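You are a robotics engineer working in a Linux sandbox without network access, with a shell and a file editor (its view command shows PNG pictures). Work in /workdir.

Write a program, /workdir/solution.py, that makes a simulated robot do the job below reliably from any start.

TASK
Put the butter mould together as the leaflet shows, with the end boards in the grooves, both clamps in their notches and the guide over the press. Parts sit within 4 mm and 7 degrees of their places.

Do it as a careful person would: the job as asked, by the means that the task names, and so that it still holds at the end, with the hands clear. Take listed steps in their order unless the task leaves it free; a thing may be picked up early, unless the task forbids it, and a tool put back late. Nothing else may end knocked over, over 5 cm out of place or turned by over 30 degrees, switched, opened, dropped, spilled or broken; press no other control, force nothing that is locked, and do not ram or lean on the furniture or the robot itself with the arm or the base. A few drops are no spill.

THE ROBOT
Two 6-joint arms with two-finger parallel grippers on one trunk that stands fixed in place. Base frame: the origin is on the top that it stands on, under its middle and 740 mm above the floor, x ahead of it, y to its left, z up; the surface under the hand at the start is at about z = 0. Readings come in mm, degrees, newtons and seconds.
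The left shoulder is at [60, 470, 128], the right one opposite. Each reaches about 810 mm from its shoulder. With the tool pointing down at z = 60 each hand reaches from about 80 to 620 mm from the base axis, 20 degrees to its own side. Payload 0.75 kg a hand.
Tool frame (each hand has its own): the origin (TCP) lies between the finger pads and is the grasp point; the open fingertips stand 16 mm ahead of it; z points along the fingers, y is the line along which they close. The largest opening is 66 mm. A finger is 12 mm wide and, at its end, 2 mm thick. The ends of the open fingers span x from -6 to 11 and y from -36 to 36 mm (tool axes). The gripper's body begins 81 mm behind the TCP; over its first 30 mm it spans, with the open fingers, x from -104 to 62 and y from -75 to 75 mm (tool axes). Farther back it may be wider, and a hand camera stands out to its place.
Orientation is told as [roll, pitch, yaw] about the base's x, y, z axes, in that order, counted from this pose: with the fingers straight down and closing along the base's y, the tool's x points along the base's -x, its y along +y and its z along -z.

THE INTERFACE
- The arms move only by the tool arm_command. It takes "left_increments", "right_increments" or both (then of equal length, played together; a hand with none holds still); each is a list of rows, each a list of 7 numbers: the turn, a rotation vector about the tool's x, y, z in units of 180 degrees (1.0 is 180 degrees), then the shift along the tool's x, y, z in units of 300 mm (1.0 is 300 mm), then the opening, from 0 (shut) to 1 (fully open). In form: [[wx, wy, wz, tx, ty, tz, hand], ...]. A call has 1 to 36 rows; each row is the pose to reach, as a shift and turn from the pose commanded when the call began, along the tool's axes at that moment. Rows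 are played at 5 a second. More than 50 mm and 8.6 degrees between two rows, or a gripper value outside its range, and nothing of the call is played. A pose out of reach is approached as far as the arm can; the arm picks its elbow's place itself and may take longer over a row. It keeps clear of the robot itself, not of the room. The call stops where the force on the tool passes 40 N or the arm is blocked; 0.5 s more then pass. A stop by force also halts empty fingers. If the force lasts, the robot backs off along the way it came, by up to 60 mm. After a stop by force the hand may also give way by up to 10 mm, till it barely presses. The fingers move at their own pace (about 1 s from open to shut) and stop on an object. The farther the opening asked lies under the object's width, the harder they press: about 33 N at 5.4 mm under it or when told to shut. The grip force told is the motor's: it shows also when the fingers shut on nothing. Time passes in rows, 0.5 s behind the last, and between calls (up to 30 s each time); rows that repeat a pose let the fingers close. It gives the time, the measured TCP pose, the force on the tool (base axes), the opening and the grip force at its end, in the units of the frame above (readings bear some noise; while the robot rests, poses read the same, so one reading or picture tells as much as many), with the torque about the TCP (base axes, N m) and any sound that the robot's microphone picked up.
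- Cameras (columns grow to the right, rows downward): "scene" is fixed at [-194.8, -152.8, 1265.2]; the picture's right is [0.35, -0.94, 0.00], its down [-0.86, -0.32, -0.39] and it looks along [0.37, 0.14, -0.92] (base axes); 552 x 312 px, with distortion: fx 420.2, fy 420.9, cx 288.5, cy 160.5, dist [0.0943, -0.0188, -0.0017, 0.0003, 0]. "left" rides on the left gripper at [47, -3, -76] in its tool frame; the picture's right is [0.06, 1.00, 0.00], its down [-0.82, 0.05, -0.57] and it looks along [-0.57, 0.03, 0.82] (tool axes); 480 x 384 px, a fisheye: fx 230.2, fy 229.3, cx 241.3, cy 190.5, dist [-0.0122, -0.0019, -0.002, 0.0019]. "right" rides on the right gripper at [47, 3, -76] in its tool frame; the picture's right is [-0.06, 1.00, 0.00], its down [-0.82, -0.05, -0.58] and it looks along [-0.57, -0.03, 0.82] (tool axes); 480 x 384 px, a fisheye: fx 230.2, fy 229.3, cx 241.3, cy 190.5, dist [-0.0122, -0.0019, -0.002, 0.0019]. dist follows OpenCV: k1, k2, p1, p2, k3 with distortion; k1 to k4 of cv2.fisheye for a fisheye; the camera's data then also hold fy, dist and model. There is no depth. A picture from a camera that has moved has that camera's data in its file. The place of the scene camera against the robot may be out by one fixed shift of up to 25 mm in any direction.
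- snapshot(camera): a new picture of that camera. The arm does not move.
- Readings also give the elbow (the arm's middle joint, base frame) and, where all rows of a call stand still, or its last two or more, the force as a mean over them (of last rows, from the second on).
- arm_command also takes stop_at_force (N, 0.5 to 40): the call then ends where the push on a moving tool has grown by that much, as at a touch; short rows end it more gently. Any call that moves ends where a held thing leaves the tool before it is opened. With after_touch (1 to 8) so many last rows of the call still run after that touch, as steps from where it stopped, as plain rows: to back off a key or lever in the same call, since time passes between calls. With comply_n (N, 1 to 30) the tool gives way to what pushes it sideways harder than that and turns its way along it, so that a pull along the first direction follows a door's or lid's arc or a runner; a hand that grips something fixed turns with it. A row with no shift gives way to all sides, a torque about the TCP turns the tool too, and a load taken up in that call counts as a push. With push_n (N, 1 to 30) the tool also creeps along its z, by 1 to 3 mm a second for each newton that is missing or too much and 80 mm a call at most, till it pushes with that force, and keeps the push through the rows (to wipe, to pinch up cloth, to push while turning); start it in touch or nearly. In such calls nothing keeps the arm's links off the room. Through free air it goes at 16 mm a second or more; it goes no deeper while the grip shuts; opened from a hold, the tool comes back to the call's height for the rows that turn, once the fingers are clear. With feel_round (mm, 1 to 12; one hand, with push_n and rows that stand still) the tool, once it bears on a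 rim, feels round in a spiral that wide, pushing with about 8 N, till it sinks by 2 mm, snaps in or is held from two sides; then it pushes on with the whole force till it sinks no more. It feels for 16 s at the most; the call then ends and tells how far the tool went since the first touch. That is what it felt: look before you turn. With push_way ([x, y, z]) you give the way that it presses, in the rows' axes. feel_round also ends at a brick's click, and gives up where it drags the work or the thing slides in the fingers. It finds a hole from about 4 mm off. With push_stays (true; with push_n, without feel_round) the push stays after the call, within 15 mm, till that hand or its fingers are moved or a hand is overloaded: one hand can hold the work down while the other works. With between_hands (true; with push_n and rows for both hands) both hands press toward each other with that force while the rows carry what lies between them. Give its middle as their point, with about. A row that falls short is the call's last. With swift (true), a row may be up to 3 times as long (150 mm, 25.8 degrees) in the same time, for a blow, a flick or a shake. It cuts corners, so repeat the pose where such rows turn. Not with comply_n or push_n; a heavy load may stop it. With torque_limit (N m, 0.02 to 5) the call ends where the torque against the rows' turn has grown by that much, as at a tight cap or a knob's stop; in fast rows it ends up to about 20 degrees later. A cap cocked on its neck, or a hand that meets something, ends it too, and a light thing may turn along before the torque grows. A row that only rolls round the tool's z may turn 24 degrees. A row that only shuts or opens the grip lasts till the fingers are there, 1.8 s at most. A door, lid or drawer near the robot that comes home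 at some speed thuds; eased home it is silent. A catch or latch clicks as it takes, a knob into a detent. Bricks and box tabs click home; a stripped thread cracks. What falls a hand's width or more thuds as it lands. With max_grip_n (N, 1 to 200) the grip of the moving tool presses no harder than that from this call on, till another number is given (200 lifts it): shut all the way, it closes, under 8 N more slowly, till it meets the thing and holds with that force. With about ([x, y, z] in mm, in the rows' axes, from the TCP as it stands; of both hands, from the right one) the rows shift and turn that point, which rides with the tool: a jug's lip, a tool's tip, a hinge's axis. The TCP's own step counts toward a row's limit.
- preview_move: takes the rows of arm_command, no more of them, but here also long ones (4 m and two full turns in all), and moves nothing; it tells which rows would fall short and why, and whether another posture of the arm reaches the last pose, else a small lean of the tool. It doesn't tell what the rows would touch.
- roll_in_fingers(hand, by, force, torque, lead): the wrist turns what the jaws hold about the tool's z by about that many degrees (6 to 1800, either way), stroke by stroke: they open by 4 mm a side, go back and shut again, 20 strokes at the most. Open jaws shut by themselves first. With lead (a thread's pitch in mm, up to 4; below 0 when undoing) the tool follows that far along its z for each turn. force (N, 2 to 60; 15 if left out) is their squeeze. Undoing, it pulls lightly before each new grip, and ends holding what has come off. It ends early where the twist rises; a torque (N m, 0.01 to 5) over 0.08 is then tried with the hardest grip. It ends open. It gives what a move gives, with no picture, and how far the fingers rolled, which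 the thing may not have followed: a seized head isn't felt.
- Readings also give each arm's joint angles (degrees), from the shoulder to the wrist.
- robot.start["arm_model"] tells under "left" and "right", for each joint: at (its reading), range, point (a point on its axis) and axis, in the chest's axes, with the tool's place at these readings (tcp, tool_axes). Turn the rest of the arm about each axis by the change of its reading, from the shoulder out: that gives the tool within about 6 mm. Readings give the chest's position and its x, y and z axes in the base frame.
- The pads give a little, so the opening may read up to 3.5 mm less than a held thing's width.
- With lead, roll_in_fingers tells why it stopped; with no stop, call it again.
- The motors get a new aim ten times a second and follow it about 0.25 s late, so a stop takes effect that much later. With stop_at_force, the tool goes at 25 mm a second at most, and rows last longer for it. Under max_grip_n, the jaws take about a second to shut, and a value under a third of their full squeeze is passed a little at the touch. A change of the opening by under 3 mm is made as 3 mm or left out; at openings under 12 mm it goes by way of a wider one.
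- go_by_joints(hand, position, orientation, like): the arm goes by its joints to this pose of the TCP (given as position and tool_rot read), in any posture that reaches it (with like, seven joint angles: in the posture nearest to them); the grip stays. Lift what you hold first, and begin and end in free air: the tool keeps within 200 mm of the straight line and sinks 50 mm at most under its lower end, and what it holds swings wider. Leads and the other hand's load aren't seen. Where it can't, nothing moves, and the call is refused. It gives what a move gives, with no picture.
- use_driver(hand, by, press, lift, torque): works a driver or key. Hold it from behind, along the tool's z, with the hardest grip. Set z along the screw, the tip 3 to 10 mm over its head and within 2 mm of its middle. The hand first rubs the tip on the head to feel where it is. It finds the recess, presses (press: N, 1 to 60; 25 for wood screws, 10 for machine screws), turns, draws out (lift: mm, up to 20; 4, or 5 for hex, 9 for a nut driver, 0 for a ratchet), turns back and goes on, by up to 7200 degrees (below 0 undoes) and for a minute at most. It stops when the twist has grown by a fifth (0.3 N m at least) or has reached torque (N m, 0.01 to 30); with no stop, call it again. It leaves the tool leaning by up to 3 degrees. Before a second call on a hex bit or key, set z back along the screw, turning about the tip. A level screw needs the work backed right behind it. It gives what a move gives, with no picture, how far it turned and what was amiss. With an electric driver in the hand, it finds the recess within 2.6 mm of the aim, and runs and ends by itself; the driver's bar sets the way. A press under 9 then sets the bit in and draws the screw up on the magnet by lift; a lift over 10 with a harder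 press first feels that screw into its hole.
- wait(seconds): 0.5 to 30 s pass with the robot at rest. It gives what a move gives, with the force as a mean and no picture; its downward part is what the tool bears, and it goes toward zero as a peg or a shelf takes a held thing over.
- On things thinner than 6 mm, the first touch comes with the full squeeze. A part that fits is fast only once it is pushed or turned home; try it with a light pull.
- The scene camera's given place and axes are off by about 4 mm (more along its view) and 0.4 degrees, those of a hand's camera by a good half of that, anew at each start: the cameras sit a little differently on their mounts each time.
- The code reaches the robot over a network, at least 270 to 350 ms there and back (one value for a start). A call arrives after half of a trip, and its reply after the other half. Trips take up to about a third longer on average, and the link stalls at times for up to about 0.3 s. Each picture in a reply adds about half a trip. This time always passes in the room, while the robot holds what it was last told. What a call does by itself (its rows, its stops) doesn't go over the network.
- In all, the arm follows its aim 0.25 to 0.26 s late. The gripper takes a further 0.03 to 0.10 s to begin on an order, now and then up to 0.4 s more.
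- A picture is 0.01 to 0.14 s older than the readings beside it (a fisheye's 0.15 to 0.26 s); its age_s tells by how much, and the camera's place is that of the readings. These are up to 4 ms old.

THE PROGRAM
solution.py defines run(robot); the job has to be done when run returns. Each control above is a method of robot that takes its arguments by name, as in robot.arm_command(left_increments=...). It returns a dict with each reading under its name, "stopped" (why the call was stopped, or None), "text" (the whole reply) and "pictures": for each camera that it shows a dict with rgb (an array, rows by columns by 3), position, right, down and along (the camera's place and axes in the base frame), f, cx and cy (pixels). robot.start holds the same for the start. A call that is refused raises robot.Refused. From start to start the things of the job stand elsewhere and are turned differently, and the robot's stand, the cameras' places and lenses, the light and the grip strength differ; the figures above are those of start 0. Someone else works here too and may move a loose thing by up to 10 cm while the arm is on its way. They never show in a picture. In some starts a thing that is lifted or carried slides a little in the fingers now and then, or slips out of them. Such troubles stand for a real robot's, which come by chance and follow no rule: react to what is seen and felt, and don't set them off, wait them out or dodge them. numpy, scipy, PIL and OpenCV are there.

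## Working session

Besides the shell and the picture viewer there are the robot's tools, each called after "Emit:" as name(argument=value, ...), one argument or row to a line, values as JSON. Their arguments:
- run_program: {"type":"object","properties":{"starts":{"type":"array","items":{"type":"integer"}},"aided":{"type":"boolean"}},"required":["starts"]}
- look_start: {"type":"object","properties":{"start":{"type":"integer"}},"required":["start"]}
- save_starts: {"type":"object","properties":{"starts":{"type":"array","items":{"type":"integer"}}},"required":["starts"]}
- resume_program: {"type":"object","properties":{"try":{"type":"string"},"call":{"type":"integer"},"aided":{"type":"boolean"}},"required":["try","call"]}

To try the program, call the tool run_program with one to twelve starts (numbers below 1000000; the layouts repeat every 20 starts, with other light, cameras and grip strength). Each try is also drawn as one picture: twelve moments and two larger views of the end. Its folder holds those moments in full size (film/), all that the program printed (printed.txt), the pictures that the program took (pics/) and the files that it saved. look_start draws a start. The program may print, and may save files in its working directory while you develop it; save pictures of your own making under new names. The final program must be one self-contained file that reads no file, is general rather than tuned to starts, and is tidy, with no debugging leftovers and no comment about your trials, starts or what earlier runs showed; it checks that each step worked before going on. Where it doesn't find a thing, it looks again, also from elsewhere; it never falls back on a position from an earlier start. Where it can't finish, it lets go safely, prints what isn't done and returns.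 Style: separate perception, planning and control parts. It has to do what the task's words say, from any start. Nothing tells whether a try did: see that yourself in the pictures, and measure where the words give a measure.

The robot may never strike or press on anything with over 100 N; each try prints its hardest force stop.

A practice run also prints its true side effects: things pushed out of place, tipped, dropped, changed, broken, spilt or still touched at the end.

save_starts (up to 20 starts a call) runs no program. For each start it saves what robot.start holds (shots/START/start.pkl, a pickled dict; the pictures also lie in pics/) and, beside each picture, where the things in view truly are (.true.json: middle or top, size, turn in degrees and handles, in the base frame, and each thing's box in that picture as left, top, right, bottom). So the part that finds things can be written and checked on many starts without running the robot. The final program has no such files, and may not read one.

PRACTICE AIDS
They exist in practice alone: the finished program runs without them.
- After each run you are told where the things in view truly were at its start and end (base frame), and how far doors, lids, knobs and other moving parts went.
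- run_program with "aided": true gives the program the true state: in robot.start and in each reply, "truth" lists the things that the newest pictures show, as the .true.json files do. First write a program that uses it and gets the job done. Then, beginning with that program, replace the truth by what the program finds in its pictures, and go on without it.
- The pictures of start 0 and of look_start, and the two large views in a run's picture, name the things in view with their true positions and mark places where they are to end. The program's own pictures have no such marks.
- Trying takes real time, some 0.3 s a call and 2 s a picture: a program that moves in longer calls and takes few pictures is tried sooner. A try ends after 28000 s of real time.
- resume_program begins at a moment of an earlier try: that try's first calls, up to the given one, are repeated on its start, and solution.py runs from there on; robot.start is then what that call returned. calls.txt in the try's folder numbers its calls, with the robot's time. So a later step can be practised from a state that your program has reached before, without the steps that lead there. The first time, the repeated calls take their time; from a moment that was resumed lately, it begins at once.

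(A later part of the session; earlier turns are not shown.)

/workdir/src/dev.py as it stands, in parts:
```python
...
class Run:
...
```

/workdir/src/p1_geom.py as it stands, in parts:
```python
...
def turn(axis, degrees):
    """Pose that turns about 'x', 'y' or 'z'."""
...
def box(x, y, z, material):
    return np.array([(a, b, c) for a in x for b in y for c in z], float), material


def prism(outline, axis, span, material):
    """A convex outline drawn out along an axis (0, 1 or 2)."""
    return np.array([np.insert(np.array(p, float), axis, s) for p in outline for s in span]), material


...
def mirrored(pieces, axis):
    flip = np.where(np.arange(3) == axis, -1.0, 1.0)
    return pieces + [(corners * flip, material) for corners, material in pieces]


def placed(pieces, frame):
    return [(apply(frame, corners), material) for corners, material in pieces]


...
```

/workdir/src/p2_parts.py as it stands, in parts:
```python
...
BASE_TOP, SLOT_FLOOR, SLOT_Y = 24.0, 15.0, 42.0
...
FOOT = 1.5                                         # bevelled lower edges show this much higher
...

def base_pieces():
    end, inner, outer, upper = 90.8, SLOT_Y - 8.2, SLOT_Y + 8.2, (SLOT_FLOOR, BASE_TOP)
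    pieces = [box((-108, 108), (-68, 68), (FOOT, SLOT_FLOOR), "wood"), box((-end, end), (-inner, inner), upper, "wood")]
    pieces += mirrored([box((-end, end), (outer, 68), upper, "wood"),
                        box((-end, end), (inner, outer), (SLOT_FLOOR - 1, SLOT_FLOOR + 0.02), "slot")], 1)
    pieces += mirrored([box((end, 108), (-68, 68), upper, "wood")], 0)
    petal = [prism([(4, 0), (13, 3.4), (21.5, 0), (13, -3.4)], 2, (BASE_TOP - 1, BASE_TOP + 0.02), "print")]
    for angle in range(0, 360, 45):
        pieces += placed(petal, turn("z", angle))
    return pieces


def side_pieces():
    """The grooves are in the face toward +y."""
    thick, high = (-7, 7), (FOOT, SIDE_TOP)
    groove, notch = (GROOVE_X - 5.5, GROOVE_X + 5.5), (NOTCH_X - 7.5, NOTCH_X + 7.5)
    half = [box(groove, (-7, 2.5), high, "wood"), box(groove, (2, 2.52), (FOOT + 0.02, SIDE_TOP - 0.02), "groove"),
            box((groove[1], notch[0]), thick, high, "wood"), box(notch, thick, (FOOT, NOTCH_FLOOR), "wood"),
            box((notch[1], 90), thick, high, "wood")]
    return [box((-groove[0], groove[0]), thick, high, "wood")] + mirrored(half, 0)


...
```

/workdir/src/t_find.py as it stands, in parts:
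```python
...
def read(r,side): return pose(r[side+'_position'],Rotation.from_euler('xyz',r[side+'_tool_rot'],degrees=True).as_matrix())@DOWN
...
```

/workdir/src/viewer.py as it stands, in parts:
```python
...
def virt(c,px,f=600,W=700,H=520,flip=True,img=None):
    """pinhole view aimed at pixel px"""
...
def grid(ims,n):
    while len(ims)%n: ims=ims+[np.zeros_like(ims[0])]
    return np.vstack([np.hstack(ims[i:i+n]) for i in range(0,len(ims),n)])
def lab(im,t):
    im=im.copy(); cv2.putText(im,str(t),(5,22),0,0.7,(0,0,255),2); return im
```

View /workdir/view/a.png

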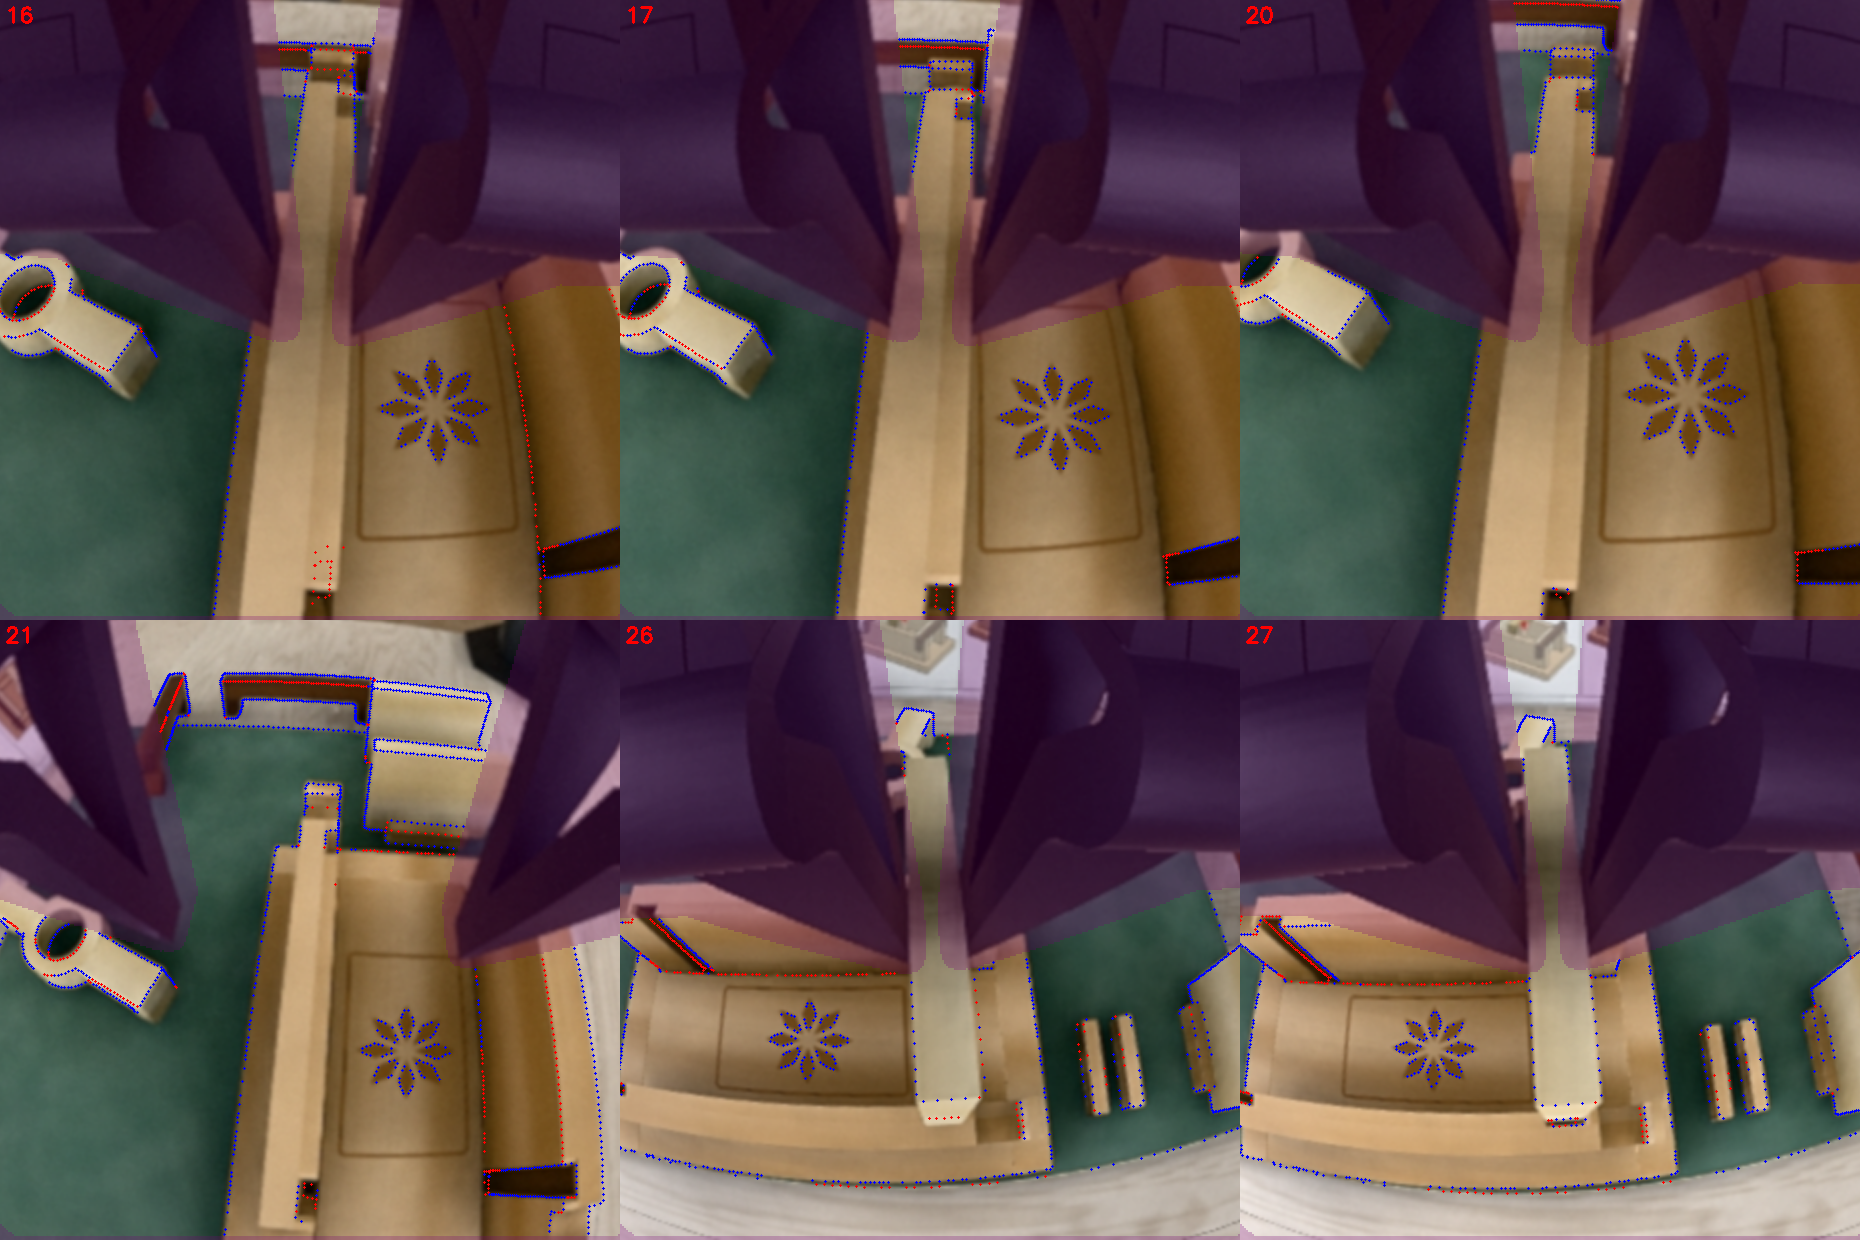

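```bash
cd /workdir
python3 - <<'E'
def sub(f,a,b,n=1):
    s=open(f).read(); assert s.count(a)>=1,(f,a); open(f,'w').write(s.replace(a,b) if n==0 else s.replace(a,b,n))
f='/workdir/src/p2_parts.py'
s=open(f).read()
a=s.index('def base_pieces'); b=s.index('def side_pieces')
s=s[:a]+'''def base_pieces():
    end, inner, outer, lip = 90.6, SLOT_Y - 7.5, SLOT_Y + 7.5, BASE_TOP - 1.5
    length, deep, paint = (-end, end), (SLOT_FLOOR, lip), (BASE_TOP - 1, BASE_TOP + 0.02)
    pieces = [box((-108, 108), (-68, 68), (FOOT, SLOT_FLOOR), "wood"),
              prism([(side * y, z) for side in (-1, 1) for y, z in ((inner, SLOT_FLOOR), (inner, lip), (inner - 1.5, BASE_TOP))], 0, length, "wood")]
    pieces += mirrored([box((end, 108), (-68, 68), (SLOT_FLOOR, BASE_TOP), "wood")], 0)
    rim = prism([(outer, SLOT_FLOOR), (outer, lip), (outer + 1.5, BASE_TOP), (68, BASE_TOP), (68, SLOT_FLOOR)], 0, length, "wood")
    shadow = [box(length, (inner, outer), (SLOT_FLOOR - 1, SLOT_FLOOR + 0.02), "slot"),
              box(length, (inner - 1, inner + 0.02), deep, "slot"), box(length, (outer - 0.02, outer + 1), deep, "slot")]
    shadow += mirrored([box((end - 0.02, end + 1), (inner, outer), (SLOT_FLOOR, BASE_TOP - 0.02), "slot")], 0)
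    pieces += mirrored([rim, *shadow, box((-45, 45), (26, 27.3), paint, "print")], 1)
    pieces += mirrored([box((46, 47.3), (-25, 25), paint, "print")], 0)
    petal = [prism([(4, 0), (13, 3.4), (21.5, 0), (13, -3.4)], 2, paint, "print")]
    for angle in range(0, 360, 45):
        pieces += placed(petal, turn("z", angle))
    return pieces


'''+s[b:]
open(f,'w').write(s)
E
cat > src/t1.py <<'E'
exec(open('/workdir/src/dev.py').read())
# close-ups of parts, undistorted
from viewer import virt
ims=[]
for run,v,px in [('009_start4',21,(240,200)),('009_start4',27,(240,220)),('009_start4',20,(240,200)),('009_start4',52,(240,220)),('009_start4',59,(240,220)),('009_start4',66,(240,220))]:
    r=Run(run); i=r.views[v][0]; (n,p),=r.log[i][2]['pictures'].items()
    ims.append(lab(np.clip(virt(p,px,f=420,W=620,H=560)*1.2,0,255).astype(np.uint8),v))
cv2.imwrite('view/a.png',grid(ims,3))
E
OMP_NUM_THREADS=1 python3 src/t1.py; grep "look\|==" runs/009_start4/printed.txt | cut -c1-170
```

```text
  #5 v0 t19 look left d[-11.    2.3  -2. ] mat SIDE1 side2 end1 end2 clamp2 clamp1 press base guide 
== slide_base []
  #7 v1 t24 look left d[ 1.5  2.4 -0.4] mat SIDE1 side2 base clamp1 clamp2 guide 
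== take ['base']
  #9 v2 t27 look left d[-0.5 -0.5  0. ] mat SIDE1 base clamp1 guide 
  #21 v3 t52 look left d[-0.6 -0.3  1.3] mat side1 side2 end1 end2 clamp1 clamp2 press guide base 
== slide_base []
  #23 v4 t56 look left d[0.3 0.6 0.2] mat SIDE1 base clamp1 press guide 
== take ['base']
  #25 v5 t58 look left d[-0.2  0.1 -0.1] mat SIDE1 base guide 
  #35 v6 t78 look left d[-0.8 -0.8  1. ] mat side1 side2 end1 clamp1 clamp2 press guide base 
== fit_part ['side 1']
  #37 v7 t82 look left d[ 0.4  0.5 -0.4] mat side1 side2 base press 
== take ['side 1']
  #39 v8 t85 look left d[-0.2  0.1 -0.2] mat side1 side2 base press 
  #44 v9 t94 look left d[-0.4 -0.1  0. ] mat side2 base clamp2 press side1 hold [ 0.4  1.1 66.2] [   0.1    0.5 -179.5]
== put_in ['side 1']
  #46 v10 t100 look left d[0.4 0.2 0.3] mat side2 end1 base side1 hold [ 0.4  0.9 66.4] [   0.2    0.5 -179.4]
  #48 v11 t102 look left d[-0.2 -0.1 -0.2] mat side2 end1 base side1 hold [ 0.4  1.  66.5] [   0.2    0.5 -179.4]
  #55 v12 t112 look left d[-0.3 -0.2  0.1] mat side2 end1 base side1 hold [ 0.4  0.9 66.6] [   0.2    0.5 -179.4]
  #60 v13 t119 look left d[-0.3 -0.3 -0.2] mat side1 side2 end1 end2 base press guide 
== fit_part ['side 2']
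  #62 v14 t124 look left d[-0.2  0.5  0. ] mat side1 side2 base press 
== take ['side 2']
  #64 v15 t126 look left d[-0.3 -0.1  0.3] mat side1 side2 BASE press 
  #68 v16 t134 look left d[-0.1  0.   0.2] mat SIDE1 base clamp1 clamp2 guide side2 hold [-0.2 -0.5 67.9] [-0.1 -0.5 -0.2]
== put_in ['side 2']
  #71 v17 t144 look left d[ 0.4 -0.3  0.2] mat SIDE1 end1 end2 base guide side2 hold [-0.1 -0.1 67.7] [-0.2 -0.6 -0.1]
  #73 v18 t147 look left d[-0.2 -0.1 -0.1] mat SIDE1 end1 end2 base guide side2 hold [-0.1 -0.1 67.7] [-0.2 -0.6 -0.1]
  #78 v19 t157 look left d[-0.4  0.1  0.3] mat SIDE1 end1 end2 base guide side2 hold [-0.1  0.  67.7] [-0.2 -0.7 -0. ]
  #83 v20 t164 look left d[-0.4  0.1  0.5] mat SIDE1 side2 end1 end2 base clamp1 guide 
== fit_part ['end 1']
  #86 v21 t176 look right d[-22.9   7.7   2.1] mat SIDE2 end1 end2 base clamp1 CLAMP2 guide 
== take ['end 1']
  #88 v22 t180 look right d[ 2.1 -2.2 -1.5] mat end1 end2 base clamp1 clamp2 
  #93 v23 t188 look right d[ 0.4  0.1 -0.4] mat SIDE1 SIDE2 end2 base clamp1 clamp2 press end1 hold [-1.1  2.8 59.6] [-0.9 -5.7 -0.1]
== put_in ['end 1']
  #95 v24 t197 look right d[ 6.  -0.5 -1.7] mat SIDE1 side2 base PRESS guide end1 hold [ 2.5  3.  59.8] [-0.7 -5.8 -0.1]
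  #97 v25 t200 look right d[ 0.7 -0.4 -0.7] mat SIDE1 side2 base press guide end1 hold [ 2.3  3.1 60. ] [-0.6 -5.8 -0. ]
  #107 v26 t217 look right d[ 0.9 -0.8 -0.3] mat SIDE1 side2 base guide end1 hold [ 2.3  3.1 60. ] [-0.4 -5.7 -0. ]
  #112 v27 t226 look right d[ 0.9 -1.   0.3] mat SIDE1 side2 end1 base guide 
== fit_part ['end 2']
  #114 v28 t233 look right d[-0.7 -0.8 -0.4] mat end2 base clamp1 clamp2 SIDE2 
== take ['end 2']
  #116 v29 t236 look right d[ 0.4  0.3 -0.6] mat end2 base CLAMP1 clamp2 
  #120 v30 t244 look right d[0.3 0.3 0. ] mat side1 side2 base clamp1 CLAMP2 press end2 hold [-5.6  2.5 60.6] [ -0.6 -18.1  -0. ]
== put_in ['end 2']
  #123 v31 t255 look right d[ 1.2 -1.3 -0.1] mat SIDE1 SIDE2 end1 base PRESS guide end2 hold [-5.8  1.8 60.7] [ -0.5 -18.1  -0.1]
  #125 v32 t258 look right d[ 1.1 -0.7 -0.4] mat SIDE1 side2 end1 base press guide end2 hold [-5.8  1.5 60.4] [ -0.4 -18.1  -0.1]
  #129 v33 t268 look right d[ 0.8 -0.5 -0.1] mat SIDE1 side2 end1 base guide end2 hold [-5.7  1.1 60.2] [ -0.3 -18.1  -0.1]
  #134 v34 t275 look right d[ 1.  -1.1 -0.4] mat side1 side2 end1 end2 base press guide 
== fit_part ['clamp 1']
  #136 v35 t280 look right d[ 1.7 -4.5 -0.2] mat BASE clamp1 clamp2 press guide 
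== take ['clamp 1']
  #138 v36 t282 look right d[ 0.8 -0.6 -0.1] mat clamp1 clamp2 press guide 
  #145 v37 t294 look right d[ 0.9 -0.2  0.3] mat side2 base clamp2 press clamp1 hold [-3.   0.  43.3] [ 0.2 -6.2 -0. ]
== put_in ['clamp 1']
  #147 v38 t301 look right d[-0.1  0.6 -0. ] mat SIDE1 side2 end1 end2 base press guide clamp1 hold [-3.1 -0.  43.1] [ 0.2 -6.2 -0. ]
  #149 v39 t304 look right d[ 0.6 -0.6 -0.8] mat SIDE1 side2 end1 end2 base guide clamp1 hold [-3.1 -0.  43.2] [ 0.2 -6.2 -0. ]
  #158 v40 t321 look right d[ 0.8 -0.8 -0.3] mat SIDE1 side2 end1 end2 base press guide clamp1 hold [-2.5 -0.2 42.8] [ 0.3 -3.9 -0.2]
  #166 v41 t338 look right d[ 0.5 -0.6 -0.3] mat SIDE1 side2 end1 end2 base guide clamp1 hold [-2.2 -0.2 42.7] [ 0.3 -3.  -0.3]
  #175 v42 t355 look right d[ 0.7 -0.6 -0.2] mat SIDE1 side2 end1 end2 base guide clamp1 hold [-2.  -0.2 42.5] [ 0.3 -2.3 -0.2]
  #185 v43 t373 look right d[ 0.7 -0.5 -0.3] mat side1 side2 end1 end2 base guide clamp1 hold [-1.1 -0.2 42.2] [ 0.3  1.1 -0.3]
  #189 v44 t381 look right d[ 0.9 -0.3 -0.6] mat SIDE1 side2 end1 end2 base guide clamp1 hold [-1.2 -0.1 42. ] [ 0.2  1.  -0.3]
  #194 v45 t389 look right d[ 0.1 -0.6  0.8] mat SIDE1 side2 end1 end2 base CLAMP1 guide 
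== fit_part ['clamp 2']
  #196 v46 t396 look right d[ 1.7 -1.5 -1.8] mat side1 BASE clamp2 press guide 
== take ['clamp 2']
  #198 v47 t399 look right d[ 0.5 -0.5 -0.9] mat side1 BASE clamp2 press guide 
  #202 v48 t406 look right d[ 0.7 -0.8 -0. ] mat side2 base clamp1 press guide clamp2 hold [-5.1 -0.2 44.4] [  0.3 -18.4  -0.3]
== put_in ['clamp 2']
  #204 v49 t413 look right d[0.5 0.6 0.2] mat SIDE1 SIDE2 END1 end2 base CLAMP1 PRESS guide clamp2 hold [-5.1 -0.2 44. ] [  0.3 -18.2  -0.3]
  #206 v50 t416 look right d[ 0.7 -0.3 -0.3] mat SIDE1 side2 end1 end2 base CLAMP1 press guide CLAMP2 hold [-5.1 -0.2 44.1] [  0.3 -18.2  -0.3]
  #210 v51 t424 look right d[ 0.2 -0.5 -0.3] mat SIDE1 SIDE2 END1 end2 base CLAMP1 guide CLAMP2 hold [-5.  -0.2 44. ] [  0.3 -18.2  -0.3]
  #215 v52 t432 look right d[ 0.7 -1.  -0.1] mat SIDE1 side2 end1 end2 base CLAMP1 CLAMP2 press guide 
== fit_part ['press']
  #218 v53 t444 look left d[-0.4 -0.7  0.6] mat base press guide 
== take ['press']
  #220 v54 t446 look left d[-0.5 -0.7 -0.1] mat base press guide 
  #224 v55 t454 look left d[-0.7 -0.9  0.2] mat side1 base clamp1 guide press hold [ 2.4  0.6 90.4] [ -0.   -1.8 179.6]
== put_in ['press']
  #226 v56 t462 look left d[ 0.2 -0.3  0.3] mat side1 end1 base clamp1 guide press hold [ 2.7  0.5 90.5] [ -0.   -2.  179.6]
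  #228 v57 t465 look left d[ 0.6 -0.2 -0.1] mat side1 end1 base clamp1 guide press hold [ 3.4  0.6 90.8] [  1.4  -3.7 179.6]
  #233 v58 t476 look left d[-0.1  0.2 -0.4] mat SIDE1 side2 end1 end2 clamp1 clamp2 PRESS hold [ 3.3  0.6 90.8] [  1.4  -3.6 179.6]
  #238 v59 t484 look left d[-0.2  0.1  0.3] mat side1 side2 end1 end2 clamp1 clamp2 PRESS guide 
== fit_part ['guide']
  #240 v60 t492 look left d[-0.3 -0.8  0.6] mat END2 BASE guide 
== take ['guide']
  #242 v61 t494 look left d[-0.7 -0.9 -0.2] mat END2 BASE guide 
  #250 v62 t506 look left d[-0.6 -1.   0.3] mat END2 BASE guide hold [ 2.6  0.2 28.8] [   0.6  -11.9 -179.9]
== put_in ['guide']
  #252 v63 t514 look left d[-0.9 -0.3  0.2] mat side1 SIDE2 END1 end2 clamp1 clamp2 press guide hold [ 2.6  0.2 28.8] [   0.7  -11.9 -179.9]
  #254 v64 t518 look left d[-0.5 -0.6  0.2] mat side1 side2 END1 end2 clamp1 clamp2 PRESS guide hold [ 2.6  0.2 28.7] [   0.7  -12.  -179.8]
  #258 v65 t526 look left d[-0.5 -0.9  0.1] mat SIDE1 side2 END1 end2 clamp1 clamp2 press guide hold [ 2.6  0.2 28.7] [   0.7  -12.2 -179.8]
  #263 v66 t534 look left d[-0.7 -1.   0.6] mat side1 side2 END1 END2 clamp1 clamp2 press guide 
```

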